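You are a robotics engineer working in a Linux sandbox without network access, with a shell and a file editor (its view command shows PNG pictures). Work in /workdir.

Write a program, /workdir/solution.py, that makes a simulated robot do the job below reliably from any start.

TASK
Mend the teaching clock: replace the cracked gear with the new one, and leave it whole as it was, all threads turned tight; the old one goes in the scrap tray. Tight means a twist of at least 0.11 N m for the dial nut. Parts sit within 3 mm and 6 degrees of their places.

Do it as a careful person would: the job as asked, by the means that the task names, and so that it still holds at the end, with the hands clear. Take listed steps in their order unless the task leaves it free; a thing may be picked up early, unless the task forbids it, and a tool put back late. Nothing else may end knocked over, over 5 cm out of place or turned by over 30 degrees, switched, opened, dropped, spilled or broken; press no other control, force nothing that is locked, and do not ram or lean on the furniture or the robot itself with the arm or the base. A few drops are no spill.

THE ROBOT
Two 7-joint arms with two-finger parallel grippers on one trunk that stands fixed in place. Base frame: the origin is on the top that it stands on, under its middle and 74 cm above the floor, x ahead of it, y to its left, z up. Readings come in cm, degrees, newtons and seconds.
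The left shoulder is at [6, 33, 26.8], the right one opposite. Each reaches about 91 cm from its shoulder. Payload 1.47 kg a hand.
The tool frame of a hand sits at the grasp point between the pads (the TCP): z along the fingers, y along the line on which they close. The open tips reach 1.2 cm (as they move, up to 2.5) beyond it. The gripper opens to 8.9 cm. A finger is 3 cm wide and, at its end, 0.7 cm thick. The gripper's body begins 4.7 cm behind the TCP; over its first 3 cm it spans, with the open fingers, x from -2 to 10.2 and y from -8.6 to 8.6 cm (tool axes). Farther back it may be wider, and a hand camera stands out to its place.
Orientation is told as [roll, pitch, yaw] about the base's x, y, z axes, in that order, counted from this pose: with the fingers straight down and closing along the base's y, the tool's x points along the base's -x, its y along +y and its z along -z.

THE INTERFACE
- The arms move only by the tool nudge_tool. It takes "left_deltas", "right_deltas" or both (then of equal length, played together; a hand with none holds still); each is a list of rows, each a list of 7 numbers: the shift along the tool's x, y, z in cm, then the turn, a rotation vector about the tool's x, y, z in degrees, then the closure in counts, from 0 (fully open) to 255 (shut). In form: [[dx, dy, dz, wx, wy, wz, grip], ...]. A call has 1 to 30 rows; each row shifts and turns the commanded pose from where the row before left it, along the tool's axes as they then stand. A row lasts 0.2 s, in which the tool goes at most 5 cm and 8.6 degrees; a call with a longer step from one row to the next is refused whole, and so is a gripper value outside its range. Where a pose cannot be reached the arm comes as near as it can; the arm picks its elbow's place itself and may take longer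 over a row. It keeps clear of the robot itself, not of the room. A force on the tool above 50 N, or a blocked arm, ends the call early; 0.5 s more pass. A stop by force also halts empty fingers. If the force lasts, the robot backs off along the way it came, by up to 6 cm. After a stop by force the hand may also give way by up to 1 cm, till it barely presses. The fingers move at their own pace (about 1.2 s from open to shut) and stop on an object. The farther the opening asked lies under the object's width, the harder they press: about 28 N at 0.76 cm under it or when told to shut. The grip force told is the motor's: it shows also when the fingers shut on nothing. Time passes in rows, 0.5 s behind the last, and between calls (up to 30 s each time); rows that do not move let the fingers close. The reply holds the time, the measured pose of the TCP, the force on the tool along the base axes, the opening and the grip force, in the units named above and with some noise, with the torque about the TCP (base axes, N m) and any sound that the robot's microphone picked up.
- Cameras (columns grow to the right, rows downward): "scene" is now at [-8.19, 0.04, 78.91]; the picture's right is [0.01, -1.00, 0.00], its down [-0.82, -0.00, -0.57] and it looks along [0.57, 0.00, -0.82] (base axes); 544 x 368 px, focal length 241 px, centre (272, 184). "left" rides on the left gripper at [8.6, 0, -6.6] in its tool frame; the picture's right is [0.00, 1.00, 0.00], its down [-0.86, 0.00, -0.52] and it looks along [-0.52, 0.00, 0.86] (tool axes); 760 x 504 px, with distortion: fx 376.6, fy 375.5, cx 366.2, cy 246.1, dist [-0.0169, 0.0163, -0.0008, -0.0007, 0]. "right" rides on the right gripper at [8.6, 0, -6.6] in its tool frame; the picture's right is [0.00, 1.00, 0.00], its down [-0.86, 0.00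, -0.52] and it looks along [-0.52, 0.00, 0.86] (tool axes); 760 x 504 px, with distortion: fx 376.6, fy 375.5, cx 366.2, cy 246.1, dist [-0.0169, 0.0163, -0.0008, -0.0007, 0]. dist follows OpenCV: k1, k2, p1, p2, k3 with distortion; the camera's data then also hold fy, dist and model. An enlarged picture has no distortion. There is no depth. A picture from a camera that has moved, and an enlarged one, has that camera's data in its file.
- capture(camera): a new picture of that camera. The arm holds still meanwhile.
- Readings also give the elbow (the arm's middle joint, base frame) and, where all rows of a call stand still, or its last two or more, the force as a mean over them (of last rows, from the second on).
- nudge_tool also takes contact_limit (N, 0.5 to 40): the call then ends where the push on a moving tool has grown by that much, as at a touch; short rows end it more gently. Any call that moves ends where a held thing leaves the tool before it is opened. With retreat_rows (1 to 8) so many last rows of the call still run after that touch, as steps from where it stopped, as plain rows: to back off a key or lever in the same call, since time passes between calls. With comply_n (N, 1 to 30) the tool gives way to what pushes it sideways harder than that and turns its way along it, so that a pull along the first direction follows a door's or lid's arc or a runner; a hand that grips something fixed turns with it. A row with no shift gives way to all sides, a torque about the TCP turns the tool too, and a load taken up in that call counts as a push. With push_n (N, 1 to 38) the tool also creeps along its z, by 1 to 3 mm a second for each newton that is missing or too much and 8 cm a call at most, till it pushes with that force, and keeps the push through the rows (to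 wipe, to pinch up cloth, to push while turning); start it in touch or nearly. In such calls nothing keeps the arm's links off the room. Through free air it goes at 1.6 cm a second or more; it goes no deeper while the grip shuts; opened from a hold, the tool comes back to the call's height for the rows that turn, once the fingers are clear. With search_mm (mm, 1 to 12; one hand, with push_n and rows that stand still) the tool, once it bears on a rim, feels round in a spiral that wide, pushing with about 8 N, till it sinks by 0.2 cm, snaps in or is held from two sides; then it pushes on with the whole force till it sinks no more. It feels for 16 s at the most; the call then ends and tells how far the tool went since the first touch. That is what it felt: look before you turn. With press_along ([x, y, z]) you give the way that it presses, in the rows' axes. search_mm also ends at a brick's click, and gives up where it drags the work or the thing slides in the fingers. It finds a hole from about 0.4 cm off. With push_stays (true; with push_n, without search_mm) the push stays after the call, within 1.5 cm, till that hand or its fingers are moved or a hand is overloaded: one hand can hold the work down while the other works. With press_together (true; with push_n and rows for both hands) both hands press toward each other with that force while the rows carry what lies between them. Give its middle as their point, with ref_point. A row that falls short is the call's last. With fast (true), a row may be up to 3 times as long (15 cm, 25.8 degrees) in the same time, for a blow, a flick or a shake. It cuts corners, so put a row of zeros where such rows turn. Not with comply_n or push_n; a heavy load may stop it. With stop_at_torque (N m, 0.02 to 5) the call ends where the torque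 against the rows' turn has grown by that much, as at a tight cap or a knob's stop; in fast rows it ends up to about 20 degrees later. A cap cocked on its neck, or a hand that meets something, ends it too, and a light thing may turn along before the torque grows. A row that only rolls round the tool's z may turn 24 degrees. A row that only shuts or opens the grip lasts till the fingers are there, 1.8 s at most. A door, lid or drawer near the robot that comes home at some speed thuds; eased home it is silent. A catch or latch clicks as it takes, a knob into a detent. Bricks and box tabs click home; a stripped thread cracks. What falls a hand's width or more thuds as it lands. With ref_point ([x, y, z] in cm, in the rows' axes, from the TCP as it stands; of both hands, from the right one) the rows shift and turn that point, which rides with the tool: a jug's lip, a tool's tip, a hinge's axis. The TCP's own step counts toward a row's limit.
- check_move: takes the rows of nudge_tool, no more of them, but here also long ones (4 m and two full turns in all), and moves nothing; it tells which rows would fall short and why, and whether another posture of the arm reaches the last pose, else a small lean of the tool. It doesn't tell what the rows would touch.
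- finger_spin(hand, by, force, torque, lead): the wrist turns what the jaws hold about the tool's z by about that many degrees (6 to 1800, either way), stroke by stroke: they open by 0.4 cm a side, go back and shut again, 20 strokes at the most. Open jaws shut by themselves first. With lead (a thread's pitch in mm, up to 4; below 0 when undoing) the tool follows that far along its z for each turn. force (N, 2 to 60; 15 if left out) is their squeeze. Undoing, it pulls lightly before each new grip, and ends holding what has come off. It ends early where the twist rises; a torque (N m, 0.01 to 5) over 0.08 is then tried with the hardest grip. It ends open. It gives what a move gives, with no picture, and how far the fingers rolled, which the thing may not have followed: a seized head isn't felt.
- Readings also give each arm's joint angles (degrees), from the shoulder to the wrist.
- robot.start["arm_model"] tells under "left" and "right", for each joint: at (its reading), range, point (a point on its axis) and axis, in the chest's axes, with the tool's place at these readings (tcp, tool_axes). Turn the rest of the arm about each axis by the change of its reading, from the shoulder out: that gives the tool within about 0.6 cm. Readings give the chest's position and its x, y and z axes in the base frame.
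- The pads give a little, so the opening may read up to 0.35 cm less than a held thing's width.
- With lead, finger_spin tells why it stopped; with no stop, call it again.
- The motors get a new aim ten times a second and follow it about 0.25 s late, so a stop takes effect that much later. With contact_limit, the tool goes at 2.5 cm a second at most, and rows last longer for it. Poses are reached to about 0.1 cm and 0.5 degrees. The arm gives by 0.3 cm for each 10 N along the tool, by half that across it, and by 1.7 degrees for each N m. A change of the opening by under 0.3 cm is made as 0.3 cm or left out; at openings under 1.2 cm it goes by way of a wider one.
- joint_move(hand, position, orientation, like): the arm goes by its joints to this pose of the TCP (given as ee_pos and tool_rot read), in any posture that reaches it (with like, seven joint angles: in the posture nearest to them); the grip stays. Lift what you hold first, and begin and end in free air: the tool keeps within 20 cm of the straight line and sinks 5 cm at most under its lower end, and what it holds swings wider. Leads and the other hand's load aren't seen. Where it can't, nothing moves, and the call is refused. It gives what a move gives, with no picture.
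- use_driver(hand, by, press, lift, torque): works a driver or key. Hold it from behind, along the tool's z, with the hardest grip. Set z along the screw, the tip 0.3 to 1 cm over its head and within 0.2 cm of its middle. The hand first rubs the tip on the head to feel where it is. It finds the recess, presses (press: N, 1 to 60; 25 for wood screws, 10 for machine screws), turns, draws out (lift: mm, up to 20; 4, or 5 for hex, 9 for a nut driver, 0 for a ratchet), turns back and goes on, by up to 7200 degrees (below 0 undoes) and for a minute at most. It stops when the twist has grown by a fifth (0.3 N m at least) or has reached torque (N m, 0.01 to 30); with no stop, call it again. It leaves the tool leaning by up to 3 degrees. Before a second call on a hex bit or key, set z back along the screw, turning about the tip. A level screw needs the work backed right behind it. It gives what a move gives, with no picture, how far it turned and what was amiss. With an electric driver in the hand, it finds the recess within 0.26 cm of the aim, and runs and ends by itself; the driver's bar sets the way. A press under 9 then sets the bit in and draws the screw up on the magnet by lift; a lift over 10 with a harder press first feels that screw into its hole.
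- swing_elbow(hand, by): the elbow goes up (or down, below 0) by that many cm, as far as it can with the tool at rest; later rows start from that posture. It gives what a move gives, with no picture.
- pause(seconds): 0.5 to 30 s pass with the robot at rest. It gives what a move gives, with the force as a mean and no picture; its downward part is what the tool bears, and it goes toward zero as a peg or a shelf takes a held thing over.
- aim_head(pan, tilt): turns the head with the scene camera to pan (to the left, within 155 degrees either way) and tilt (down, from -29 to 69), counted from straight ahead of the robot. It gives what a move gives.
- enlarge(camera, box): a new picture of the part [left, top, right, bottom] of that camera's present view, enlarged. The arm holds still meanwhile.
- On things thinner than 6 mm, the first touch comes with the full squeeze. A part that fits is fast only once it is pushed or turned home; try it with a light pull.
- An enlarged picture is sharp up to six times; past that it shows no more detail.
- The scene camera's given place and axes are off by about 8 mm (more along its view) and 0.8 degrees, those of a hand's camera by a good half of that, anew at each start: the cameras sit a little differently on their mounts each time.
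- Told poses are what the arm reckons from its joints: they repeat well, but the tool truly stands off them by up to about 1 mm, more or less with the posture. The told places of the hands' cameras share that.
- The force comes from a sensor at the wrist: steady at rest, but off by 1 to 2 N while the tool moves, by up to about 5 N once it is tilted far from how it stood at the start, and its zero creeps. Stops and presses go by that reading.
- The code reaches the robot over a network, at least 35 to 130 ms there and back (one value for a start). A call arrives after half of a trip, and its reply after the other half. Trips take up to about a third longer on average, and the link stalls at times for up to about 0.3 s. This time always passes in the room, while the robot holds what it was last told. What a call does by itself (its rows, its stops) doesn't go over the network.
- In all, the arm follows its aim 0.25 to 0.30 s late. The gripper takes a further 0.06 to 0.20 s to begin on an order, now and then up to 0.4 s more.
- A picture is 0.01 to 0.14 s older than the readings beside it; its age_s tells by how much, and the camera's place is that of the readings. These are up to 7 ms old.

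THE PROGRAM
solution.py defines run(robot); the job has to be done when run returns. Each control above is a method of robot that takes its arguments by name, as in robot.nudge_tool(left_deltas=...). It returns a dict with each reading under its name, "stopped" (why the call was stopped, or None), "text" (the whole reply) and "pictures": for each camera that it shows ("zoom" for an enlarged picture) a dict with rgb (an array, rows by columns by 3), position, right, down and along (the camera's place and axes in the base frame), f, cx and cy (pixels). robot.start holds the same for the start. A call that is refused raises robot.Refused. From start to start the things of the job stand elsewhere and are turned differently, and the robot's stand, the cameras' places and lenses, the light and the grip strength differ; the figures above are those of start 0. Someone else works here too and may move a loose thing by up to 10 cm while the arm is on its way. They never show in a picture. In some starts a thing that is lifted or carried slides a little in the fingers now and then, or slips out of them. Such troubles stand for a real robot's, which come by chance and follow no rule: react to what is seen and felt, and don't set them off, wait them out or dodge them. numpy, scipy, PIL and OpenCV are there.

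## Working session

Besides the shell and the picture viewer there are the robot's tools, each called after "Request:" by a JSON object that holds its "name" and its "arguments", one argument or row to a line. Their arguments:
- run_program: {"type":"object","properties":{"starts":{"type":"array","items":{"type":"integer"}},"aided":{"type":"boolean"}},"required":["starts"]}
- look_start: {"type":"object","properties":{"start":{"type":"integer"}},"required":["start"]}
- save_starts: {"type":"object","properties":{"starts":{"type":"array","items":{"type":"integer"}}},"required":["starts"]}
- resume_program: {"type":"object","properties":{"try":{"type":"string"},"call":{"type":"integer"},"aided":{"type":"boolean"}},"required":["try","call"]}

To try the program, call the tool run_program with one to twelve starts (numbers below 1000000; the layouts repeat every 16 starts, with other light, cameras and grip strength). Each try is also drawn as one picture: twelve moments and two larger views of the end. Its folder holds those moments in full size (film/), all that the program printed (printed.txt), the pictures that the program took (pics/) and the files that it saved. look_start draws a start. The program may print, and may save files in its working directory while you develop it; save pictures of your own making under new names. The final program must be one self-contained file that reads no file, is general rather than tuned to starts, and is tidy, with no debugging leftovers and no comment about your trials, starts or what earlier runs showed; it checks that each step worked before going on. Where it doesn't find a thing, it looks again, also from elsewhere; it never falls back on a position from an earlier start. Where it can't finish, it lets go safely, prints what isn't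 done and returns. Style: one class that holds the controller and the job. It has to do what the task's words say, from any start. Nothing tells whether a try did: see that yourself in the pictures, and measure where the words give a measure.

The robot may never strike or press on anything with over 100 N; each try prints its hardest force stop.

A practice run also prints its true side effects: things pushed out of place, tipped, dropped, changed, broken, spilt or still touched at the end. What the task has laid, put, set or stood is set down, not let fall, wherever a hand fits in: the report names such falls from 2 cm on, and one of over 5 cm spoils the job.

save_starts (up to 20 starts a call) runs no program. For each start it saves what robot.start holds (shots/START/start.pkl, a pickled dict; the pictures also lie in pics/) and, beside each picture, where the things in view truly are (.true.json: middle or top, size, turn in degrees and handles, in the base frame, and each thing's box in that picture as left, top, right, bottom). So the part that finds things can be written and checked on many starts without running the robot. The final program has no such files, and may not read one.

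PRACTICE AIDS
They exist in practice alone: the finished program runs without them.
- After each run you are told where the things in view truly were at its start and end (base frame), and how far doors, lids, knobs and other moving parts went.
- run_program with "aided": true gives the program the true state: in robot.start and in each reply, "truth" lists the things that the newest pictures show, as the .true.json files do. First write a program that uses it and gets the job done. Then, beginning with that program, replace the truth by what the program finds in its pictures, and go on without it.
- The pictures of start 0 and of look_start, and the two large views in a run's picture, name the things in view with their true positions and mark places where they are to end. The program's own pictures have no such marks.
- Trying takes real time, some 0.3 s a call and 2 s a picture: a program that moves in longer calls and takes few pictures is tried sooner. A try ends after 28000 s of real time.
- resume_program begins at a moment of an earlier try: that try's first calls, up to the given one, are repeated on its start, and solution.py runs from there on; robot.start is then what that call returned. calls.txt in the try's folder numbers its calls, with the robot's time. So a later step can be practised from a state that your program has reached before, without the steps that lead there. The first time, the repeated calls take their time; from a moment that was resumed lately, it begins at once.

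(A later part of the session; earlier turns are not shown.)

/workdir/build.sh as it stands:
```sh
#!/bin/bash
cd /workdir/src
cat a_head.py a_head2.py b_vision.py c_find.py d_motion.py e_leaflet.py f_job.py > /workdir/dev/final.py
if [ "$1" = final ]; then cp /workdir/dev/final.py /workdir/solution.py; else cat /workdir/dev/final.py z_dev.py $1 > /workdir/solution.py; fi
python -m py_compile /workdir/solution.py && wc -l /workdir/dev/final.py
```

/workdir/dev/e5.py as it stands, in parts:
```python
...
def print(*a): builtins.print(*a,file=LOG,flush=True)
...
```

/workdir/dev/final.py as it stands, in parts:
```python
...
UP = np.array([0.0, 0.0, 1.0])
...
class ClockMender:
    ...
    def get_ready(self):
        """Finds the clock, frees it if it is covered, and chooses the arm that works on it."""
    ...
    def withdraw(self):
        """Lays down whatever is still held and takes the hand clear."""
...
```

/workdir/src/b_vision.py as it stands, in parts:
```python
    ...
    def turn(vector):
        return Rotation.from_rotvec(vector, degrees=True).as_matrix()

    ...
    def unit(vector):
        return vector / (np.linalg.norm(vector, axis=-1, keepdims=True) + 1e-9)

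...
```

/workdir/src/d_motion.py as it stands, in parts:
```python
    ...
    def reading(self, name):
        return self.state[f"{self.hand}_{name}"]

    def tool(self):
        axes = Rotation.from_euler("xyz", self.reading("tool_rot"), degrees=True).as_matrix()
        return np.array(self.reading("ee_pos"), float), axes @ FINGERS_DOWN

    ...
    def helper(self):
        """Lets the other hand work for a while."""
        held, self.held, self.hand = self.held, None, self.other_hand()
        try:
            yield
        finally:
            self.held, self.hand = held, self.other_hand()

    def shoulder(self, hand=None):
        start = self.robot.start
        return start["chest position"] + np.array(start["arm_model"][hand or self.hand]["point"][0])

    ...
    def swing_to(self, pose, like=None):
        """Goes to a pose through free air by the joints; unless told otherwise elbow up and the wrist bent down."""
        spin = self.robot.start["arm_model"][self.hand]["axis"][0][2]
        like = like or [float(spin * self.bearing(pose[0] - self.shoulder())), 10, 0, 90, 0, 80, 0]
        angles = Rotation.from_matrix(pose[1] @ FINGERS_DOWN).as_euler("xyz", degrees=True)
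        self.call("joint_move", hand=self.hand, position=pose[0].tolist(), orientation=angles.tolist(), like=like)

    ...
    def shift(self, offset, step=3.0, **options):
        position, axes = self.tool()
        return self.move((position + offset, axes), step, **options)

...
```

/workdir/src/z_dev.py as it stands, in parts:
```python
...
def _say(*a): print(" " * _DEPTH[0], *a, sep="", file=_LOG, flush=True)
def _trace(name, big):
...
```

View /workdir/pics/c.png

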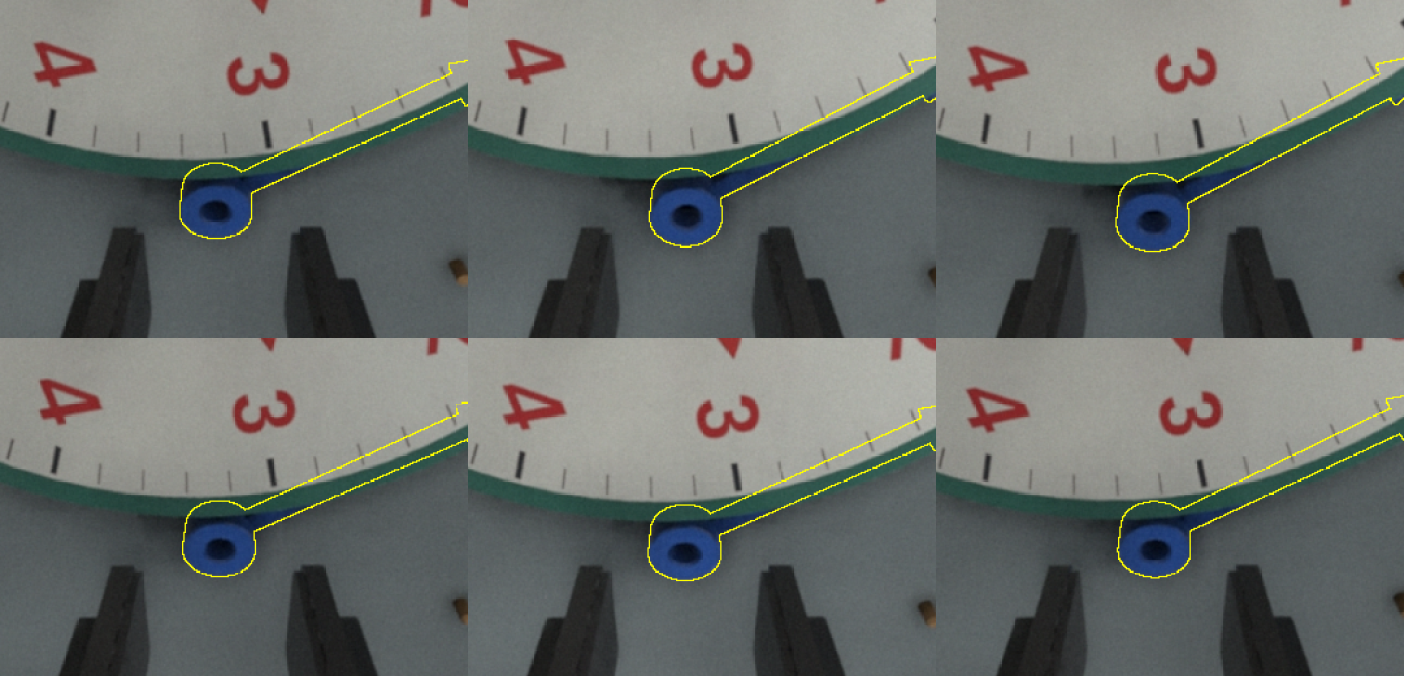

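```bash
cd /workdir; cat > dev/xleaf6.py <<'E'

ClockMender.survey = lambda m: None
_trace("retrace", True)
_hp = ClockMender.holding_place
def hp(m, leaflet):
    p, a = _hp(m, leaflet); _say("PLANNED ", np.round(p, 1))
    return np.array([62.0, -51.5, p[2]]), m.turn(UP * 20) @ a
ClockMender.holding_place = hp
def dev_main(robot):
    m = ClockMender(robot)
    try: m.get_ready()
    except Trouble as t: print("trouble", t)
    m.hand = "left"
    with m.helper():
        for _ in range(3):
            out = m.unit((m.tool()[0] - 26 * m.tool()[1][:, 2] - m.shoulder()) * [1, 1, 0])
            m.shift(out * 1.0, 0.25, contact_limit=8)
    m.withdraw()
E
./build.sh /workdir/dev/xleaf6.py
```

```text
1781 /workdir/dev/final.py
```

Request:
{"name": "run_program", "arguments": {
  "starts": [139,123,107,91],
  "aided": true
}}

```text
start 139: the program ran to its end; ended at 132 s after 73 calls; force stops 0; side effects: none; picture: runs/042_start139/film.png
truly, at the start (base frame, cm): teaching clock dial middle [46.0, -5.5, 4.5], turned 40.0 degrees; new gear middle [64.6, 1.1, 1.9], turned 40.0 degrees; scrap tray top [22.4, -14.8, 1.2], turned 40.0 degrees; leaflet middle [43.8, -10.8, 10.0], turned 45.0 degrees; clock lesson board middle [45.9, -5.5, 0.9], turned 40.0 degrees; scrap tray middle [22.4, -14.8, 1.9], turned 40.0 degrees
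truly, at the end (base frame, cm): teaching clock dial middle [46.0, -5.5, 4.5], turned 40.0 degrees; new gear middle [64.6, 1.1, 1.9], turned 40.0 degrees; hour hand middle [47.2, -4.7, 4.9], turned 34.0 degrees; minute hand middle [44.6, -1.7, 6.3], turned 110.0 degrees; dial nut middle [46.0, -5.5, 7.8], turned 40.0 degrees; cracked gear middle [48.7, -8.8, 3.9], turned 40.0 degrees; scrap tray top [22.4, -14.8, 1.2], turned 40.0 degrees; leaflet middle [43.7, -10.7, 9.9], turned 45.0 degrees; scrap tray middle [22.4, -14.8, 1.9], turned 40.0 degrees
trouble the fallen leaflet could not be carried aside

start 123: the program ran to its end; ended at 130 s after 73 calls; force stops 0; side effects: none; picture: runs/042_start123/film.png
truly, at the start (base frame, cm): teaching clock dial middle [46.0, -5.5, 4.5], turned 40.0 degrees; scrap tray top [22.4, -14.8, 1.2], turned 40.0 degrees; leaflet middle [43.8, -10.8, 10.0], turned 45.0 degrees; scrap tray middle [22.4, -14.8, 1.9], turned 40.0 degrees; clock lesson board middle [45.9, -5.5, 0.9], turned 40.0 degrees
truly, at the end (base frame, cm): teaching clock dial middle [46.0, -5.5, 4.5], turned 40.0 degrees; new gear middle [64.6, 1.1, 1.9], turned 40.0 degrees; hour hand middle [47.2, -4.7, 4.9], turned 34.0 degrees; minute hand middle [44.5, -1.8, 6.3], turned 112.0 degrees; dial nut middle [46.0, -5.5, 7.8], turned 40.0 degrees; cracked gear middle [48.7, -8.8, 3.9], turned 40.0 degrees; scrap tray top [22.4, -14.8, 1.2], turned 40.0 degrees; leaflet middle [43.1, -10.5, 9.7], turned 47.0 degrees; scrap tray middle [22.4, -14.8, 1.9], turned 40.0 degrees

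start 107: the program ran to its end; ended at 135 s after 73 calls; force stops 0; side effects: none; picture: runs/042_start107/film.png
truly, at the start (base frame, cm): teaching clock dial middle [46.0, -5.5, 4.5], turned 40.0 degrees; scrap tray top [22.4, -14.8, 1.2], turned 40.0 degrees; leaflet middle [43.8, -10.8, 10.0], turned 45.0 degrees; scrap tray middle [22.4, -14.8, 1.9], turned 40.0 degrees; clock lesson board middle [45.9, -5.5, 0.9], turned 40.0 degrees
truly, at the end (base frame, cm): teaching clock dial middle [46.0, -5.5, 4.5], turned 40.0 degrees; new gear middle [64.6, 1.1, 1.9], turned 40.0 degrees; hour hand middle [47.2, -4.7, 4.9], turned 34.0 degrees; minute hand middle [44.6, -1.7, 6.3], turned 110.0 degrees; dial nut middle [46.0, -5.5, 7.8], turned 40.0 degrees; cracked gear middle [48.7, -8.8, 3.9], turned 40.0 degrees; scrap tray top [22.4, -14.8, 1.2], turned 40.0 degrees; leaflet middle [43.5, -10.7, 9.8], turned 46.0 degrees; scrap tray middle [22.4, -14.8, 1.9], turned 40.0 degrees
trouble the fallen leaflet could not be carried aside

start 91: the program ran to its end; ended at 139 s after 73 calls; force stops 0; side effects: none; picture: runs/042_start91/film.png
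truly, at the start (base frame, cm): teaching clock dial middle [46.0, -5.5, 4.5], turned 40.0 degrees; scrap tray top [22.4, -14.8, 1.2], turned 40.0 degrees; leaflet middle [43.8, -10.8, 10.0], turned 45.0 degrees; clock lesson board middle [45.9, -5.5, 0.9], turned 40.0 degrees; scrap tray middle [22.4, -14.8, 1.9], turned 40.0 degrees
truly, at the end (base frame, cm): teaching clock dial middle [46.0, -5.5, 4.5], turned 40.0 degrees; new gear middle [64.6, 1.1, 1.9], turned 40.0 degrees; hour hand middle [47.2, -4.7, 4.9], turned 34.0 degrees; minute hand middle [44.5, -1.8, 6.3], turned 111.0 degrees; dial nut middle [46.0, -5.5, 7.8], turned 40.0 degrees; cracked gear middle [48.7, -8.8, 3.9], turned 40.0 degrees; scrap tray top [22.4, -14.8, 1.2], turned 40.0 degrees; leaflet middle [43.3, -10.6, 9.8], turned 47.0 degrees; scrap tray middle [22.4, -14.8, 1.9], turned 40.0 degrees; clock lesson board middle [45.9, -5.5, 0.9], turned 40.0 degrees
trouble the fallen leaflet could not be carried aside
```

```bash
cd /workdir; for s in 139 123 107 91; do echo "== $s"; sed -n '/PLANNED/,/cont=6/p' runs/042_start$s/log.txt | grep -av '^ *[>=]' | sed 's/roll.*op 0.[0-9]*//; s/right hand out of reach, approached as far as the arm can//' | cut -c1-210 | head -17; done
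```

```text
== 139
 PLANNED [ 59.6 -47.2  26.9]
  . #34 t=75.8 n14 cont=10 <-23.69 -22.29 38.24|110.0 24.7 134.5>  qr-92,36,74,103,-142,-79,-44  
  . #35 t=81.9 n14 cont=10 <-21.38 -34.66 32.60|110.3 25.3 131.4>  qr-67,55,56,69,-152,-83,-38  
  ? : row 8 (row 8: joint 5, 6 at its end (1 is at the shoulder); short by 1.1 cm and 0.0 degrees)
  . #36 t=85.5 n14 cont=10 <-20.15 -40.55 29.80|110.2 25.4 129.4>  qr-52,73,63,33,-166,-94,-28  
 ! carry_leaflet Trouble('the fallen leaflet could not be carried aside')
! clear_leaflet Trouble('the fallen leaflet could not be carried aside')
? : row 2 (row 2: joint 5, 6 at its end (1 is at the shoulder); short by 0.4 cm and 0.0 degrees)
. #37 t=87.3 n4 cont=8 <-20.14 -40.69 29.81|110.2 25.4 129.4>  qr-50,74,62,29,-166,-96,-27  
? : row 2 (row 2: joint 5, 6 at its end (1 is at the shoulder); short by 0.4 cm and 0.0 degrees)
. #38 t=88.3 n4 cont=8 <-20.15 -40.75 29.78|110.2 25.6 128.8>  qr-52,73,62,33,-166,-94,-28  
? : row 2 (row 2: joint 5, 6 at its end (1 is at the shoulder); short by 0.4 cm and 0.0 degrees)
. #39 t=89.3 n4 cont=8 <-20.12 -40.86 29.74|110.2 25.5 128.9>  qr-51,74,62,30,-166,-95,-28  
 . #40 t=90.9 n1  <26.80 25.04 46.10|-179.9 -0.1 139.4> roll 180 F[0.3, 0.0, 0.3] Mz 0.00 op 4.56 ql-70,38,113,77,-39,115,-150  
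 . #41 t=92.0 n2  <26.82 25.04 48.93|-179.9 -0.1 139.4> roll 180 F[0.6, 0.1, 0.2] Mz 0.00 op 4.56 ql-65,35,109,68,-38,119,-152  
 . #42 t=92.8 n1  <26.84 25.04 48.90|-179.9 -0.1 139.4> roll 180 F[0.5, 0.0, 0.3] Mz 0.00 op 4.56 ql-65,35,109,68,-38,119,-152  
  . #43 t=93.6 n1  <26.84 25.04 48.91|-179.9 -0.1 139.4> roll 180 F[0.5, 0.1, 0.3] Mz 0.00 op 4.56 ql-65,35,109,68,-38,119,-152  
== 123
 PLANNED [ 63.2 -48.9  27.3]
  . #34 t=71.5 n14 cont=10 <-23.51 -21.34 38.63|109.9 24.2 131.8>  qr-95,37,77,103,-143,-76,-40  
  . #35 t=77.6 n14 cont=10 <-21.34 -33.72 32.95|110.1 24.6 125.2>  qr-73,52,59,76,-150,-77,-38  
  ? : row 12 (row 12: joint 6 at its end (1 is at the shoulder); short by 0.8 cm and 0.0 degrees)
  . #36 t=83.8 n14 cont=10 <-19.73 -43.43 28.39|109.7 24.6 119.0>  qr-47,73,37,26,-143,-92,-31  
? : row 2 (row 2: joint 6 at its end (1 is at the shoulder); short by 0.3 cm and 1.0 degrees)
. #37 t=84.8 n4 cont=8 <-19.84 -43.68 28.47|109.7 24.8 118.5>  qr-47,72,34,27,-141,-92,-32  
? : row 2 (row 2: joint 6 at its end (1 is at the shoulder); short by 0.3 cm and 0.0 degrees)
. #38 t=85.8 n4 cont=8 <-19.93 -43.87 28.48|109.6 24.9 118.0>  qr-47,71,28,28,-134,-92,-34  
? : row 2 (row 2: joint 6 at its end (1 is at the shoulder); short by 0.4 cm and 0.0 degrees)
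. #39 t=86.8 n4 cont=8 <-20.10 -44.08 28.30|109.5 24.8 117.6>  qr-45,74,28,22,-134,-94,-31  
 . #40 t=88.4 n1  <26.96 25.87 45.98|180.0 0.0 139.2> roll 180 F[-0.2, -0.2, 0.1] Mz 0.01 op 4.61 ql78,-6,-72,80,-6,102,-175  
 . #41 t=89.4 n2  <26.94 25.79 48.81|180.0 0.0 139.2> roll -180 F[0.1, -0.2, 0.2] Mz 0.01 op 4.61 ql105,-9,-94,71,-10,108,-172  
 . #42 t=90.2 n1  <26.94 25.83 48.78|180.0 0.0 139.2> roll -180 F[0.0, 0.0, 0.1] Mz 0.01 op 4.61 ql105,-9,-94,71,-10,108,-172  
  . #43 t=91.1 n1  <26.94 25.83 48.79|180.0 0.0 139.2> roll -180 F[0.1, 0.0, 0.2] Mz 0.01 op 4.61 ql105,-9,-94,71,-10,108,-172  
  . #44 t=92.1 n2  <31.44 31.25 46.02|-179.9 0.0 139.2> roll 171 F[0.0, 0.0, 0.2] Mz 0.00 op 4.61 ql93,-24,-76,78,-24,107,-170  
   . #45 t=93.9 n0  <-21.36 -33.72 32.94|110.2 24.5 125.3>  qr-71,50,54,77,-146,-78,-40  
== 107
 PLANNED [ 62.8 -49.   27.1]
  . #34 t=75.2 n14 cont=10 <-21.61 -21.17 38.47|110.9 25.1 133.1>  qr-94,36,75,102,-143,-77,-42  
  . #35 t=81.3 n14 cont=10 <-19.47 -33.28 32.76|110.9 24.8 126.6>  qr-72,52,57,76,-150,-78,-38  
  ? : row 11 (row 11: joint 6 at its end (1 is at the shoulder); short by 0.6 cm and 0.0 degrees)
  . #36 t=86.2 n14 cont=10 <-17.72 -42.34 28.51|110.3 24.7 121.2>  qr-47,75,46,23,-152,-93,-28  
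 ! carry_leaflet Trouble('the fallen leaflet could not be carried aside')
! clear_leaflet Trouble('the fallen leaflet could not be carried aside')
? : row 3 (row 3: joint 6 at its end (1 is at the shoulder); short by 0.4 cm and 1.0 degrees)
. #37 t=88.4 n4 cont=8 <-17.81 -42.79 28.68|110.6 25.6 120.4>  qr-47,74,45,24,-151,-92,-29  
? : row 2 (row 2: joint 6 at its end (1 is at the shoulder); short by 0.4 cm and 0.0 degrees)
. #38 t=89.4 n4 cont=8 <-17.81 -42.91 28.71|110.4 25.6 120.0>  qr-47,74,45,23,-152,-92,-29  
? : row 2 (row 2: joint 6 at its end (1 is at the shoulder); short by 0.3 cm and 0.0 degrees)
. #39 t=90.7 n4 cont=8 <-17.91 -43.10 28.67|111.0 25.8 119.9>  qr-48,72,37,27,-144,-91,-32  
 . #40 t=92.1 n1  <28.66 26.45 45.99|-180.0 0.0 139.5> roll -180 F[-0.2, 0.6, 0.0] Mz 0.00 op 4.49 ql77,-6,-71,80,-6,102,-175  
 . #41 t=93.1 n2  <28.67 26.43 48.75|-180.0 0.0 139.5> roll -180 F[0.2, 0.7, 0.0] Mz 0.00 op 4.49 ql104,-9,-94,71,-9,108,-173  
 . #42 t=93.9 n1  <28.65 26.41 48.78|-180.0 0.0 139.5> roll -180 F[0.0, 0.5, -0.1] Mz 0.00 op 4.49 ql105,-9,-94,71,-10,108,-172  
  . #43 t=94.7 n1  <28.65 26.41 48.78|-180.0 0.0 139.5> roll -180 F[0.1, 0.7, 0.0] Mz 0.00 op 4.49 ql105,-9,-94,71,-10,108,-172  
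== 91
 PLANNED [ 57.3 -54.5  27.2]
  . #34 t=77.8 n14 cont=10 <-19.24 -19.40 38.63|109.7 24.9 133.4>  qr-94,40,79,102,-146,-75,-39  
  . #35 t=84.0 n14 cont=10 <-16.99 -31.64 32.89|109.2 24.7 126.0>  qr-73,55,62,76,-153,-76,-36  
  ? : row 11 (row 11: joint 6 at its end (1 is at the shoulder); short by 0.6 cm and 0.0 degrees)
  . #36 t=88.9 n14 cont=10 <-15.42 -40.56 28.69|109.1 25.1 121.1>  qr-50,73,50,29,-155,-90,-29  
 ! carry_leaflet Trouble('the fallen leaflet could not be carried aside')
! clear_leaflet Trouble('the fallen leaflet could not be carried aside')
. #37 t=90.6 n4 cont=8 <-15.63 -41.07 28.63|109.4 25.5 120.3>  qr-48,75,47,24,-152,-92,-29  
? : row 1 (row 1: the arm is stretched; short by 0.4 cm and 0.0 degrees)
. #38 t=92.3 n4 cont=8 <-15.63 -41.12 28.62|109.4 25.5 120.2>  qr-48,75,46,24,-152,-92,-29  
? : row 3 (row 3: joint 6 at its end (1 is at the shoulder); short by 0.3 cm and 0.0 degrees)
. #39 t=93.8 n4 cont=8 <-15.70 -41.37 28.68|109.3 25.4 119.5>  qr-49,74,47,26,-152,-91,-29  
 . #40 t=95.4 n1  <30.38 28.70 45.97|180.0 0.0 140.1> roll -180 F[-0.1, -0.1, 0.0] Mz 0.00 op 4.58 ql76,-6,-70,80,-6,102,-175  
 . #41 t=96.5 n2  <30.41 28.69 48.78|180.0 0.0 140.1> roll -180 F[-0.5, -0.4, 0.1] Mz -0.01 op 4.58 ql105,-8,-95,71,-9,108,-173  
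 . #42 t=97.4 n1  <30.40 28.71 48.76|180.0 0.0 140.1> roll -180 F[-0.4, -0.1, 0.1] Mz 0.00 op 4.58 ql104,-8,-95,71,-9,108,-173  
  . #43 t=98.3 n1  <30.40 28.71 48.76|180.0 0.0 140.1> roll -180 F[-0.5, -0.5, 0.0] Mz 0.00 op 4.58 ql104,-8,-95,71,-9,108,-173  
  . #44 t=99.5 n2  <34.86 34.08 46.00|180.0 0.0 140.2> roll 171 F[0.1, -0.2, 0.0] Mz 0.00 op 4.58 ql91,-22,-78,78,-22,106,-171  
```

```bash
cd /workdir; cat > dev/xleaf7.py <<'E'

ClockMender.survey = lambda m: None
_trace("retrace", True)
_hp = ClockMender.holding_place
def hp(m, leaflet):
    p, a = _hp(m, leaflet); _say("PLANNED ", np.round(p, 1))
    return np.array([61.0, -47.5, p[2]]), m.turn(UP * 20) @ a
ClockMender.holding_place = hp
def dev_main(robot):
    m = ClockMender(robot)
    try: m.get_ready()
    except Trouble as t: print("trouble", t)
    m.hand = "left"
    with m.helper():
        q = list(m.reading("joint angles")); d = q[3] - 8; q[3] = 8; q[1] += d / 2.5; q[0] += d / 3
        try: m.swing_to(m.tool(), q)
        except robot.Refused as e: print(e)
    m.withdraw()
E
./build.sh /workdir/dev/xleaf7.py
```

```text
1781 /workdir/dev/final.py
```

Request:
{"name": "run_program", "arguments": {
  "starts": [139,123,107],
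  "aided": true
}}

```text
start 139: the program ran to its end; ended at 132 s after 71 calls; force stops 0; side effects: none; picture: runs/043_start139/film.png
truly, at the start (base frame, cm): teaching clock dial middle [46.0, -5.5, 4.5], turned 40.0 degrees; new gear middle [64.6, 1.1, 1.9], turned 40.0 degrees; scrap tray top [22.4, -14.8, 1.2], turned 40.0 degrees; leaflet middle [43.8, -10.8, 10.0], turned 45.0 degrees; clock lesson board middle [45.9, -5.5, 0.9], turned 40.0 degrees; scrap tray middle [22.4, -14.8, 1.9], turned 40.0 degrees
truly, at the end (base frame, cm): teaching clock dial middle [46.0, -5.5, 4.5], turned 40.0 degrees; new gear middle [64.6, 1.1, 1.9], turned 40.0 degrees; hour hand middle [47.2, -4.7, 4.9], turned 34.0 degrees; minute hand middle [44.6, -1.7, 6.3], turned 111.0 degrees; dial nut middle [46.0, -5.5, 7.8], turned 40.0 degrees; cracked gear middle [48.7, -8.8, 3.9], turned 40.0 degrees; scrap tray top [22.4, -14.8, 1.2], turned 40.0 degrees; leaflet middle [43.7, -10.8, 9.9], turned 46.0 degrees; scrap tray middle [22.4, -14.8, 1.9], turned 40.0 degrees

start 123: the program ran to its end; ended at 126 s after 71 calls; force stops 0; side effects: none; picture: runs/043_start123/film.png
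truly, at the start (base frame, cm): teaching clock dial middle [46.0, -5.5, 4.5], turned 40.0 degrees; scrap tray top [22.4, -14.8, 1.2], turned 40.0 degrees; leaflet middle [43.8, -10.8, 10.0], turned 45.0 degrees; scrap tray middle [22.4, -14.8, 1.9], turned 40.0 degrees; clock lesson board middle [45.9, -5.5, 0.9], turned 40.0 degrees
truly, at the end (base frame, cm): teaching clock dial middle [46.0, -5.5, 4.5], turned 40.0 degrees; new gear middle [64.6, 1.1, 1.9], turned 40.0 degrees; hour hand middle [47.2, -4.7, 4.9], turned 34.0 degrees; minute hand middle [44.5, -1.8, 6.3], turned 111.0 degrees; dial nut middle [46.0, -5.5, 7.8], turned 40.0 degrees; cracked gear middle [48.7, -8.8, 3.9], turned 40.0 degrees; scrap tray top [22.4, -14.8, 1.2], turned 40.0 degrees; leaflet middle [43.7, -10.8, 10.0], turned 45.0 degrees; scrap tray middle [22.4, -14.8, 1.9], turned 40.0 degrees

start 107: the program ran to its end; ended at 131 s after 71 calls; force stops 0; side effects: none; picture: runs/043_start107/film.png
truly, at the start (base frame, cm): teaching clock dial middle [46.0, -5.5, 4.5], turned 40.0 degrees; scrap tray top [22.4, -14.8, 1.2], turned 40.0 degrees; leaflet middle [43.8, -10.8, 10.0], turned 45.0 degrees; scrap tray middle [22.4, -14.8, 1.9], turned 40.0 degrees; clock lesson board middle [45.9, -5.5, 0.9], turned 40.0 degrees
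truly, at the end (base frame, cm): teaching clock dial middle [46.0, -5.5, 4.5], turned 40.0 degrees; new gear middle [64.6, 1.1, 1.9], turned 40.0 degrees; hour hand middle [47.2, -4.7, 4.9], turned 34.0 degrees; minute hand middle [44.6, -1.7, 6.3], turned 110.0 degrees; dial nut middle [46.0, -5.5, 7.8], turned 40.0 degrees; cracked gear middle [48.7, -8.8, 3.9], turned 40.0 degrees; scrap tray top [22.4, -14.8, 1.2], turned 40.0 degrees; leaflet middle [43.5, -10.8, 9.9], turned 46.0 degrees; scrap tray middle [22.4, -14.8, 1.9], turned 40.0 degrees
```

```bash
cd /workdir; for s in 139 123 107; do echo "== $s"; sed -n '/PLANNED/,/cont=6/p' runs/043_start$s/log.txt | grep -av '^ *[>=]' | grep -av ' ql' | sed 's/roll.*op 0.[0-9]*//; s/right hand out of reach, approached as far as the arm can//' | cut -c1-330 | head -20; done
```

```text
== 139
 PLANNED [ 59.6 -46.7  27. ]
  . #34 t=76.1 n13 cont=10 <-23.09 -21.10 38.26|110.4 24.7 132.3>  qr-98,35,79,107,-142,-75,-43  
  . #35 t=82.6 n13 cont=10 <-20.03 -32.14 32.74|110.3 24.5 125.7>  qr-76,49,60,85,-148,-73,-40  
  . #36 t=88.4 n13 cont=10 <-17.02 -43.29 26.94|110.0 24.7 119.5>  qr-53,69,46,43,-150,-82,-34  
. #37 t=89.3 n0  <-17.01 -43.26 26.93|110.1 24.7 119.6>  qr-53,69,46,43,-150,-82,-34  
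   . #43 t=96.4 n0  <-19.99 -32.11 32.79|110.2 24.6 125.5>  qr-74,46,56,86,-143,-74,-43  
   . #44 t=97.7 n0  <-23.11 -21.09 38.31|110.7 24.7 132.4>  qr-96,32,76,108,-139,-77,-45  
   . #45 t=99.2 n0  <-26.07 -9.90 43.97|110.4 24.7 139.1>  qr-126,34,112,120,-138,-79,-37  
   . #46 t=100.2 n0  <-25.91 -10.10 35.37|110.4 24.2 139.2>  qr-120,33,98,131,-140,-72,-52  
   . #47 t=102.4 n0  <-25.93 -10.13 26.70|110.7 24.2 138.7>  qr-67,11,29,142,-127,-82,-88  
  . #48 t=105.8 n14 cont=6 <-25.97 -9.97 20.04|110.5 24.6 139.7>  qr-65,24,26,142,-130,-72,-96  
== 123
 PLANNED [ 63.2 -49.   27.2]
  . #34 t=72.9 n13 cont=10 <-22.86 -20.23 38.65|109.8 24.5 131.7>  qr-96,36,78,106,-142,-75,-42  
  . #35 t=78.6 n13 cont=10 <-20.09 -31.14 32.81|109.6 24.7 125.3>  qr-76,49,61,85,-148,-73,-40  
  . #36 t=84.2 n13 cont=10 <-17.45 -42.25 27.23|109.8 24.4 118.1>  qr-55,68,48,46,-151,-80,-33  
. #37 t=85.2 n0  <-17.49 -42.20 27.18|109.8 24.5 118.1>  qr-55,68,48,46,-151,-79,-34  
   . #43 t=92.0 n0  <-20.11 -31.11 32.83|109.9 24.8 125.3>  qr-74,47,58,85,-145,-74,-42  
   . #44 t=93.2 n0  <-22.89 -20.22 38.62|109.9 24.4 131.7>  qr-95,33,76,106,-139,-76,-44  
   . #45 t=94.7 n0  <-25.73 -9.12 44.26|109.9 24.5 138.8>  qr-124,33,111,119,-138,-79,-37  
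   . #46 t=95.7 n0  <-25.62 -9.14 35.56|109.8 24.3 138.2>  qr-119,34,98,131,-140,-72,-51  
   . #47 t=98.0 n0  <-25.70 -9.11 27.16|109.6 24.0 138.0>  qr-69,12,32,141,-126,-82,-87  
  . #48 t=101.4 n14 cont=6 <-25.61 -9.06 20.11|109.7 24.4 138.1>  qr-67,26,29,142,-130,-71,-95  
== 107
 PLANNED [ 62.9 -49.2  27.2]
  . #34 t=75.3 n13 cont=10 <-21.15 -19.91 38.50|110.8 24.5 132.4>  qr-96,34,78,106,-141,-76,-43  
  . #35 t=81.2 n13 cont=10 <-18.10 -30.82 32.75|110.0 24.8 125.7>  qr-75,49,60,85,-147,-73,-40  
  . #36 t=87.0 n13 cont=10 <-15.33 -41.86 27.17|110.6 24.8 119.2>  qr-54,68,47,44,-151,-80,-34  
. #37 t=88.0 n0  <-15.34 -41.77 27.19|110.5 24.8 119.2>  qr-54,68,47,45,-151,-80,-34  
   . #43 t=95.1 n0  <-18.11 -30.77 32.75|110.3 24.8 125.8>  qr-74,47,57,85,-144,-74,-42  
   . #44 t=96.4 n0  <-21.17 -19.91 38.49|111.0 24.5 132.2>  qr-96,32,75,107,-139,-77,-45  
   . #45 t=97.9 n0  <-23.96 -8.80 44.22|110.2 25.1 139.1>  qr-126,32,111,120,-137,-79,-38  
   . #46 t=99.3 n0  <-23.97 -8.95 35.50|110.3 24.7 139.0>  qr-120,33,97,131,-140,-73,-53  
   . #47 t=101.7 n0  <-23.91 -8.94 26.84|111.4 24.6 139.0>  qr-66,11,29,141,-126,-82,-88  
  . #48 t=105.1 n14 cont=6 <-24.11 -8.91 20.18|110.6 24.9 139.2>  qr-65,24,26,142,-130,-73,-96  
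```

```bash
cd /workdir; ./build.sh
```

```text
1781 /workdir/dev/final.py
```

Request:
{"name": "run_program", "arguments": {
  "starts": [137,139,153,155,169,171,185,187,201,203,217,219],
  "aided": true
}}

```text
start 137: the program ran to its end; ended at 553 s after 352 calls; force stops 0; side effects: none; picture: runs/044_start137/film.png
truly, at the start (base frame, cm): teaching clock dial middle [54.3, 2.6, 4.5], turned 46.0 degrees; hour hand middle [55.8, 2.5, 4.9], turned -6.0 degrees; minute hand middle [57.5, 5.1, 6.3], turned 38.0 degrees; dial nut middle [54.3, 2.6, 7.8], turned 46.0 degrees; cracked gear middle [57.3, -0.3, 3.9], turned 46.0 degrees; scrap tray top [31.8, -9.0, 1.2], turned 46.0 degrees; scrap tray middle [31.8, -9.0, 1.9], turned 46.0 degrees; clock lesson board middle [54.3, 2.6, 0.9], turned 46.0 degrees
truly, at the end (base frame, cm): teaching clock dial middle [54.3, 2.6, 4.5], turned 46.0 degrees; new gear middle [57.3, -0.3, 3.9], turned 45.0 degrees; hour hand middle [55.3, 3.7, 4.9], turned 46.0 degrees; minute hand middle [51.4, 5.5, 6.3], turned 134.0 degrees; dial nut middle [54.3, 2.6, 7.8], turned 5.0 degrees; cracked gear middle [31.7, -9.0, 2.3], turned 48.0 degrees; scrap tray top [31.8, -9.0, 1.2], turned 46.0 degrees; leaflet middle [76.3, 14.1, 10.1], turned -175.0 degrees; clock lesson board middle [54.3, 2.6, 0.9], turned 46.0 degrees; scrap tray middle [31.8, -9.0, 1.9], turned 46.0 degrees
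The clock is mended; the nut took 0.19 N m.

start 139: the program ran to its end; ended at 570 s after 362 calls; force stops 0; side effects: none; picture: runs/044_start139/film.png
truly, at the start (base frame, cm): teaching clock dial middle [46.0, -5.5, 4.5], turned 40.0 degrees; new gear middle [64.6, 1.1, 1.9], turned 40.0 degrees; scrap tray top [22.4, -14.8, 1.2], turned 40.0 degrees; leaflet middle [43.8, -10.8, 10.0], turned 45.0 degrees; clock lesson board middle [45.9, -5.5, 0.9], turned 40.0 degrees; scrap tray middle [22.4, -14.8, 1.9], turned 40.0 degrees
truly, at the end (base frame, cm): teaching clock dial middle [45.9, -5.5, 4.5], turned 40.0 degrees; new gear middle [48.6, -8.7, 3.9], turned 38.0 degrees; hour hand middle [47.0, -4.6, 4.9], turned 40.0 degrees; minute hand middle [43.4, -2.3, 6.3], turned 129.0 degrees; dial nut middle [45.9, -5.5, 7.8], turned 24.0 degrees; cracked gear middle [22.2, -14.7, 2.3], turned 41.0 degrees; scrap tray top [22.4, -14.8, 1.2], turned 40.0 degrees; leaflet middle [43.2, -10.5, 10.1], turned 47.0 degrees; scrap tray middle [22.4, -14.8, 1.9], turned 40.0 degrees
The clock is mended; the nut took 0.19 N m.

start 153: the program ran to its end; ended at 596 s after 367 calls; force stops 0; side effects: none; picture: runs/044_start153/film.png
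truly, at the start (base frame, cm): teaching clock dial middle [54.3, 2.6, 4.5], turned 46.0 degrees; hour hand middle [55.8, 2.5, 4.9], turned -6.0 degrees; minute hand middle [57.5, 5.1, 6.3], turned 38.0 degrees; dial nut middle [54.3, 2.6, 7.8], turned 46.0 degrees; cracked gear middle [57.3, -0.3, 3.9], turned 46.0 degrees; scrap tray top [31.8, -9.0, 1.2], turned 46.0 degrees; scrap tray middle [31.8, -9.0, 1.9], turned 46.0 degrees; clock lesson board middle [54.3, 2.6, 0.9], turned 46.0 degrees; leaflet middle [76.4, 14.5, 10.1], turned -174.0 degrees
truly, at the end (base frame, cm): teaching clock dial middle [54.3, 2.7, 4.5], turned 46.0 degrees; new gear middle [57.4, -0.3, 3.9], turned 121.0 degrees; hour hand middle [55.3, 3.7, 4.9], turned 46.0 degrees; minute hand middle [51.4, 5.5, 6.3], turned 136.0 degrees; dial nut middle [54.3, 2.7, 7.8], turned 7.0 degrees; cracked gear middle [31.8, -9.0, 2.3], turned 45.0 degrees; scrap tray top [31.9, -8.9, 1.2], turned 46.0 degrees; leaflet middle [76.4, 14.4, 10.1], turned -174.0 degrees; clock lesson board middle [54.3, 2.7, 0.9], turned 46.0 degrees; scrap tray middle [31.9, -8.9, 1.9], turned 46.0 degrees
The clock is mended; the nut took 0.18 N m.

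start 155: the program ran to its end; ended at 563 s after 360 calls; force stops 0; side effects: none; picture: runs/044_start155/film.png
truly, at the start (base frame, cm): teaching clock dial middle [46.0, -5.5, 4.5], turned 40.0 degrees; scrap tray top [22.4, -14.8, 1.2], turned 40.0 degrees; leaflet middle [43.8, -10.8, 10.0], turned 45.0 degrees; clock lesson board middle [45.9, -5.5, 0.9], turned 40.0 degrees; scrap tray middle [22.4, -14.8, 1.9], turned 40.0 degrees
truly, at the end (base frame, cm): teaching clock dial middle [46.0, -5.5, 4.5], turned 40.0 degrees; new gear middle [48.7, -8.7, 3.9], turned 40.0 degrees; hour hand middle [47.0, -4.6, 4.9], turned 42.0 degrees; minute hand middle [43.3, -2.5, 6.3], turned 132.0 degrees; dial nut middle [46.0, -5.5, 7.8], turned 24.0 degrees; cracked gear middle [22.4, -14.9, 2.3], turned 42.0 degrees; scrap tray top [22.4, -14.8, 1.2], turned 40.0 degrees; leaflet middle [42.6, -9.9, 9.9], turned 49.0 degrees; scrap tray middle [22.4, -14.8, 1.9], turned 40.0 degrees
The clock is mended; the nut took 0.18 N m.

start 169: the program ran to its end; ended at 595 s after 359 calls; force stops 0; side effects: none; picture: runs/044_start169/film.png
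truly, at the start (base frame, cm): teaching clock dial middle [54.3, 2.6, 4.5], turned 46.0 degrees; hour hand middle [55.8, 2.5, 4.9], turned -6.0 degrees; minute hand middle [57.5, 5.1, 6.3], turned 38.0 degrees; dial nut middle [54.3, 2.6, 7.8], turned 46.0 degrees; cracked gear middle [57.3, -0.3, 3.9], turned 46.0 degrees; scrap tray top [31.8, -9.0, 1.2], turned 46.0 degrees; scrap tray middle [31.8, -9.0, 1.9], turned 46.0 degrees; clock lesson board middle [54.3, 2.6, 0.9], turned 46.0 degrees
truly, at the end (base frame, cm): teaching clock dial middle [54.3, 2.7, 4.5], turned 46.0 degrees; new gear middle [57.3, -0.3, 3.9], turned 44.0 degrees; hour hand middle [55.3, 3.7, 4.9], turned 46.0 degrees; minute hand middle [51.5, 5.6, 6.3], turned 134.0 degrees; dial nut middle [54.3, 2.7, 7.8], turned 5.0 degrees; cracked gear middle [31.8, -8.8, 2.3], turned 47.0 degrees; scrap tray top [31.8, -8.9, 1.2], turned 46.0 degrees; leaflet middle [76.2, 14.5, 10.1], turned -174.0 degrees; clock lesson board middle [54.3, 2.7, 0.9], turned 46.0 degrees; scrap tray middle [31.8, -8.9, 1.9], turned 46.0 degrees
The clock is mended; the nut took 0.18 N m.

start 171: the program ran to its end; ended at 609 s after 381 calls; force stops 0; side effects: none; picture: runs/044_start171/film.png
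truly, at the start (base frame, cm): teaching clock dial middle [46.0, -5.5, 4.5], turned 40.0 degrees; scrap tray top [22.4, -14.8, 1.2], turned 40.0 degrees; leaflet middle [43.8, -10.8, 10.0], turned 45.0 degrees; clock lesson board middle [45.9, -5.5, 0.9], turned 40.0 degrees; scrap tray middle [22.4, -14.8, 1.9], turned 40.0 degrees
truly, at the end (base frame, cm): teaching clock dial middle [45.9, -5.5, 4.5], turned 40.0 degrees; new gear middle [48.6, -8.7, 3.9], turned 40.0 degrees; hour hand middle [47.0, -4.5, 4.9], turned 42.0 degrees; minute hand middle [43.4, -2.3, 6.3], turned 129.0 degrees; dial nut middle [45.9, -5.5, 7.8], turned 6.0 degrees; cracked gear middle [22.4, -14.8, 2.3], turned 41.0 degrees; scrap tray top [22.4, -14.7, 1.2], turned 40.0 degrees; leaflet middle [43.0, -10.6, 10.1], turned 47.0 degrees; scrap tray middle [22.4, -14.7, 1.9], turned 40.0 degrees
The clock is mended; the nut took 0.18 N m.

start 185: the program ran to its end; ended at 567 s after 353 calls; force stops 0; side effects: none; picture: runs/044_start185/film.png
truly, at the start (base frame, cm): teaching clock dial middle [54.3, 2.6, 4.5], turned 46.0 degrees; hour hand middle [55.8, 2.5, 4.9], turned -6.0 degrees; minute hand middle [57.5, 5.1, 6.3], turned 38.0 degrees; dial nut middle [54.3, 2.6, 7.8], turned 46.0 degrees; cracked gear middle [57.3, -0.3, 3.9], turned 46.0 degrees; scrap tray top [31.8, -9.0, 1.2], turned 46.0 degrees; scrap tray middle [31.8, -9.0, 1.9], turned 46.0 degrees; clock lesson board middle [54.3, 2.6, 0.9], turned 46.0 degrees; leaflet middle [76.4, 14.5, 10.1], turned -174.0 degrees
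truly, at the end (base frame, cm): teaching clock dial middle [54.3, 2.6, 4.5], turned 46.0 degrees; new gear middle [57.3, -0.3, 3.9], turned 48.0 degrees; hour hand middle [55.3, 3.6, 4.9], turned 46.0 degrees; minute hand middle [51.5, 5.5, 6.3], turned 134.0 degrees; dial nut middle [54.3, 2.6, 7.8], turned 6.0 degrees; cracked gear middle [31.4, -9.8, 2.3], turned 46.0 degrees; scrap tray top [31.8, -9.0, 1.2], turned 46.0 degrees; leaflet middle [76.3, 14.3, 10.1], turned -175.0 degrees; clock lesson board middle [54.3, 2.6, 0.9], turned 46.0 degrees; scrap tray middle [31.8, -9.0, 1.9], turned 46.0 degrees
The clock is mended; the nut took 0.18 N m.

start 187: the program ran to its end; ended at 629 s after 396 calls; force stops 0; side effects: none; picture: runs/044_start187/film.png
truly, at the start (base frame, cm): teaching clock dial middle [46.0, -5.5, 4.5], turned 40.0 degrees; scrap tray top [22.4, -14.8, 1.2], turned 40.0 degrees; leaflet middle [43.8, -10.8, 10.0], turned 45.0 degrees; clock lesson board middle [45.9, -5.5, 0.9], turned 40.0 degrees; scrap tray middle [22.4, -14.8, 1.9], turned 40.0 degrees
truly, at the end (base frame, cm): teaching clock dial middle [45.9, -5.5, 4.5], turned 40.0 degrees; new gear middle [48.7, -8.7, 3.9], turned 38.0 degrees; hour hand middle [47.0, -4.5, 4.9], turned 41.0 degrees; minute hand middle [43.3, -2.4, 6.3], turned 129.0 degrees; dial nut middle [45.9, -5.5, 7.8], turned 22.0 degrees; cracked gear middle [22.2, -14.7, 2.3], turned 41.0 degrees; scrap tray top [22.4, -14.8, 1.2], turned 40.0 degrees; leaflet middle [43.0, -10.5, 10.1], turned 47.0 degrees; scrap tray middle [22.4, -14.8, 1.9], turned 40.0 degrees; clock lesson board middle [45.9, -5.4, 0.9], turned 40.0 degrees
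The clock is mended; the nut took 0.20 N m.

start 201: the program ran to its end; ended at 582 s after 355 calls; force stops 0; side effects: none; picture: runs/044_start201/film.png
truly, at the start (base frame, cm): teaching clock dial middle [54.3, 2.6, 4.5], turned 46.0 degrees; hour hand middle [55.8, 2.5, 4.9], turned -6.0 degrees; minute hand middle [57.5, 5.1, 6.3], turned 38.0 degrees; dial nut middle [54.3, 2.6, 7.8], turned 46.0 degrees; cracked gear middle [57.3, -0.3, 3.9], turned 46.0 degrees; scrap tray top [31.8, -9.0, 1.2], turned 46.0 degrees; scrap tray middle [31.8, -9.0, 1.9], turned 46.0 degrees; clock lesson board middle [54.3, 2.6, 0.9], turned 46.0 degrees; leaflet middle [76.4, 14.5, 10.1], turned -174.0 degrees
truly, at the end (base frame, cm): teaching clock dial middle [54.3, 2.7, 4.5], turned 46.0 degrees; new gear middle [57.3, -0.3, 3.9], turned 44.0 degrees; hour hand middle [55.3, 3.6, 4.9], turned 46.0 degrees; minute hand middle [51.4, 5.5, 6.3], turned 135.0 degrees; dial nut middle [54.3, 2.7, 7.8], turned 5.0 degrees; cracked gear middle [31.6, -9.0, 2.3], turned 47.0 degrees; leaflet middle [76.4, 14.2, 10.1], turned -175.0 degrees; clock lesson board middle [54.3, 2.7, 0.9], turned 46.0 degrees; scrap tray middle [31.8, -8.9, 1.9], turned 46.0 degrees
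The clock is mended; the nut took 0.19 N m.

start 203: the program ran to its end; ended at 558 s after 360 calls; force stops 0; side effects: none; picture: runs/044_start203/film.png
truly, at the start (base frame, cm): teaching clock dial middle [46.0, -5.5, 4.5], turned 40.0 degrees; scrap tray top [22.4, -14.8, 1.2], turned 40.0 degrees; leaflet middle [43.8, -10.8, 10.0], turned 45.0 degrees; scrap tray middle [22.4, -14.8, 1.9], turned 40.0 degrees; clock lesson board middle [45.9, -5.5, 0.9], turned 40.0 degrees
truly, at the end (base frame, cm): teaching clock dial middle [45.9, -5.6, 4.5], turned 40.0 degrees; new gear middle [48.7, -8.8, 3.9], turned 42.0 degrees; hour hand middle [47.1, -4.6, 4.9], turned 40.0 degrees; minute hand middle [43.3, -2.5, 6.3], turned 130.0 degrees; dial nut middle [45.9, -5.6, 7.8], turned 6.0 degrees; cracked gear middle [22.4, -14.8, 2.3], turned 42.0 degrees; scrap tray top [22.4, -14.8, 1.2], turned 40.0 degrees; leaflet middle [43.4, -10.5, 10.2], turned 47.0 degrees; scrap tray middle [22.4, -14.8, 1.9], turned 40.0 degrees; clock lesson board middle [45.9, -5.5, 0.9], turned 40.0 degrees
The clock is mended; the nut took 0.19 N m.

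start 217: the program ran to its end; ended at 564 s after 353 calls; force stops 0; side effects: none; picture: runs/044_start217/film.png
truly, at the start (base frame, cm): teaching clock dial middle [54.3, 2.6, 4.5], turned 46.0 degrees; hour hand middle [55.8, 2.5, 4.9], turned -6.0 degrees; minute hand middle [57.5, 5.1, 6.3], turned 38.0 degrees; dial nut middle [54.3, 2.6, 7.8], turned 46.0 degrees; cracked gear middle [57.3, -0.3, 3.9], turned 46.0 degrees; scrap tray top [31.8, -9.0, 1.2], turned 46.0 degrees; scrap tray middle [31.8, -9.0, 1.9], turned 46.0 degrees; clock lesson board middle [54.3, 2.6, 0.9], turned 46.0 degrees
truly, at the end (base frame, cm): teaching clock dial middle [54.3, 2.7, 4.5], turned 46.0 degrees; new gear middle [57.3, -0.3, 3.9], turned 40.0 degrees; hour hand middle [55.3, 3.7, 4.9], turned 46.0 degrees; minute hand middle [51.4, 5.5, 6.3], turned 135.0 degrees; dial nut middle [54.3, 2.7, 7.8], turned 4.0 degrees; cracked gear middle [32.3, -9.0, 2.3], turned 46.0 degrees; scrap tray top [31.8, -9.0, 1.2], turned 46.0 degrees; leaflet middle [76.3, 14.1, 10.1], turned -175.0 degrees; clock lesson board middle [54.3, 2.7, 0.9], turned 46.0 degrees; scrap tray middle [31.8, -9.0, 1.9], turned 46.0 degrees
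The clock is mended; the nut took 0.20 N m.

start 219: the program ran to its end; ended at 541 s after 338 calls; force stops 0; side effects: none; picture: runs/044_start219/film.png
truly, at the start (base frame, cm): teaching clock dial middle [46.0, -5.5, 4.5], turned 40.0 degrees; scrap tray top [22.4, -14.8, 1.2], turned 40.0 degrees; leaflet middle [43.8, -10.8, 10.0], turned 45.0 degrees; clock lesson board middle [45.9, -5.5, 0.9], turned 40.0 degrees; scrap tray middle [22.4, -14.8, 1.9], turned 40.0 degrees
truly, at the end (base frame, cm): teaching clock dial middle [46.0, -5.5, 4.5], turned 40.0 degrees; new gear middle [48.7, -8.7, 3.9], turned 39.0 degrees; hour hand middle [47.1, -4.6, 4.9], turned 39.0 degrees; minute hand middle [43.4, -2.3, 6.3], turned 129.0 degrees; dial nut middle [46.0, -5.5, 7.8], turned 9.0 degrees; cracked gear middle [22.4, -14.8, 2.3], turned 41.0 degrees; scrap tray top [22.4, -14.8, 1.2], turned 40.0 degrees; leaflet middle [43.4, -10.5, 10.2], turned 47.0 degrees; scrap tray middle [22.4, -14.8, 1.9], turned 40.0 degrees; clock lesson board middle [45.9, -5.4, 0.9], turned 40.0 degrees
The clock is mended; the nut took 0.18 N m.
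```

```bash
cd /workdir; for d in runs/044_start*; do echo "$(basename $d) hold $(grep -a -B1 -m1 -E '> t=[0-9]+ #[0-9]+ choose_arm' <(sed -n '/holding_place/,$p' $d/log.txt) | head -1 | grep -o 'q[rl][-0-9,]*') refused $(grep -ac 'refused' $d/log.txt) short $(grep -ac '^ *? ' $d/log.txt) loss $(grep -ac '> .*note_loss' $d/log.txt) search $(grep -ac '> .*search' $d/log.txt) block $(grep -ac '> .*note_block' $d/log.txt)"; done; grep -ah -E '^ *\? |refused' runs/044_start*/log.txt | cut -c1-200 | sort | uniq -c | sort -rn | head
```

```text
044_start137 hold qr24,50,-48,103,-32,-71,-10 refused 0 short 0 loss 0 search 0 block 0
044_start139 hold qr-71,57,53,77,-145,-60,-41 refused 0 short 0 loss 0 search 0 block 0
044_start153 hold qr16,51,-40,91,-36,-63,-10 refused 0 short 0 loss 1 search 1 block 0
044_start155 hold qr-71,55,53,78,-142,-52,-39 refused 0 short 0 loss 0 search 0 block 0
044_start169 hold qr27,42,-57,124,-31,-78,-15 refused 0 short 0 loss 0 search 0 block 0
044_start171 hold qr-80,49,53,93,-133,-50,-50 refused 0 short 0 loss 0 search 1 block 0
044_start185 hold qr22,46,-44,103,-34,-68,-12 refused 0 short 0 loss 0 search 0 block 0
044_start187 hold qr-69,55,51,76,-140,-53,-39 refused 0 short 0 loss 0 search 0 block 0
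044_start201 hold qr22,47,-44,103,-33,-69,-13 refused 0 short 0 loss 0 search 0 block 0
044_start203 hold qr-72,60,60,77,-149,-49,-35 refused 0 short 0 loss 0 search 0 block 0
044_start217 hold qr24,49,-46,103,-31,-71,-12 refused 0 short 0 loss 0 search 0 block 0
044_start219 hold qr112,-54,-133,78,-136,-53,-43 refused 0 short 0 loss 0 search 0 block 0
```

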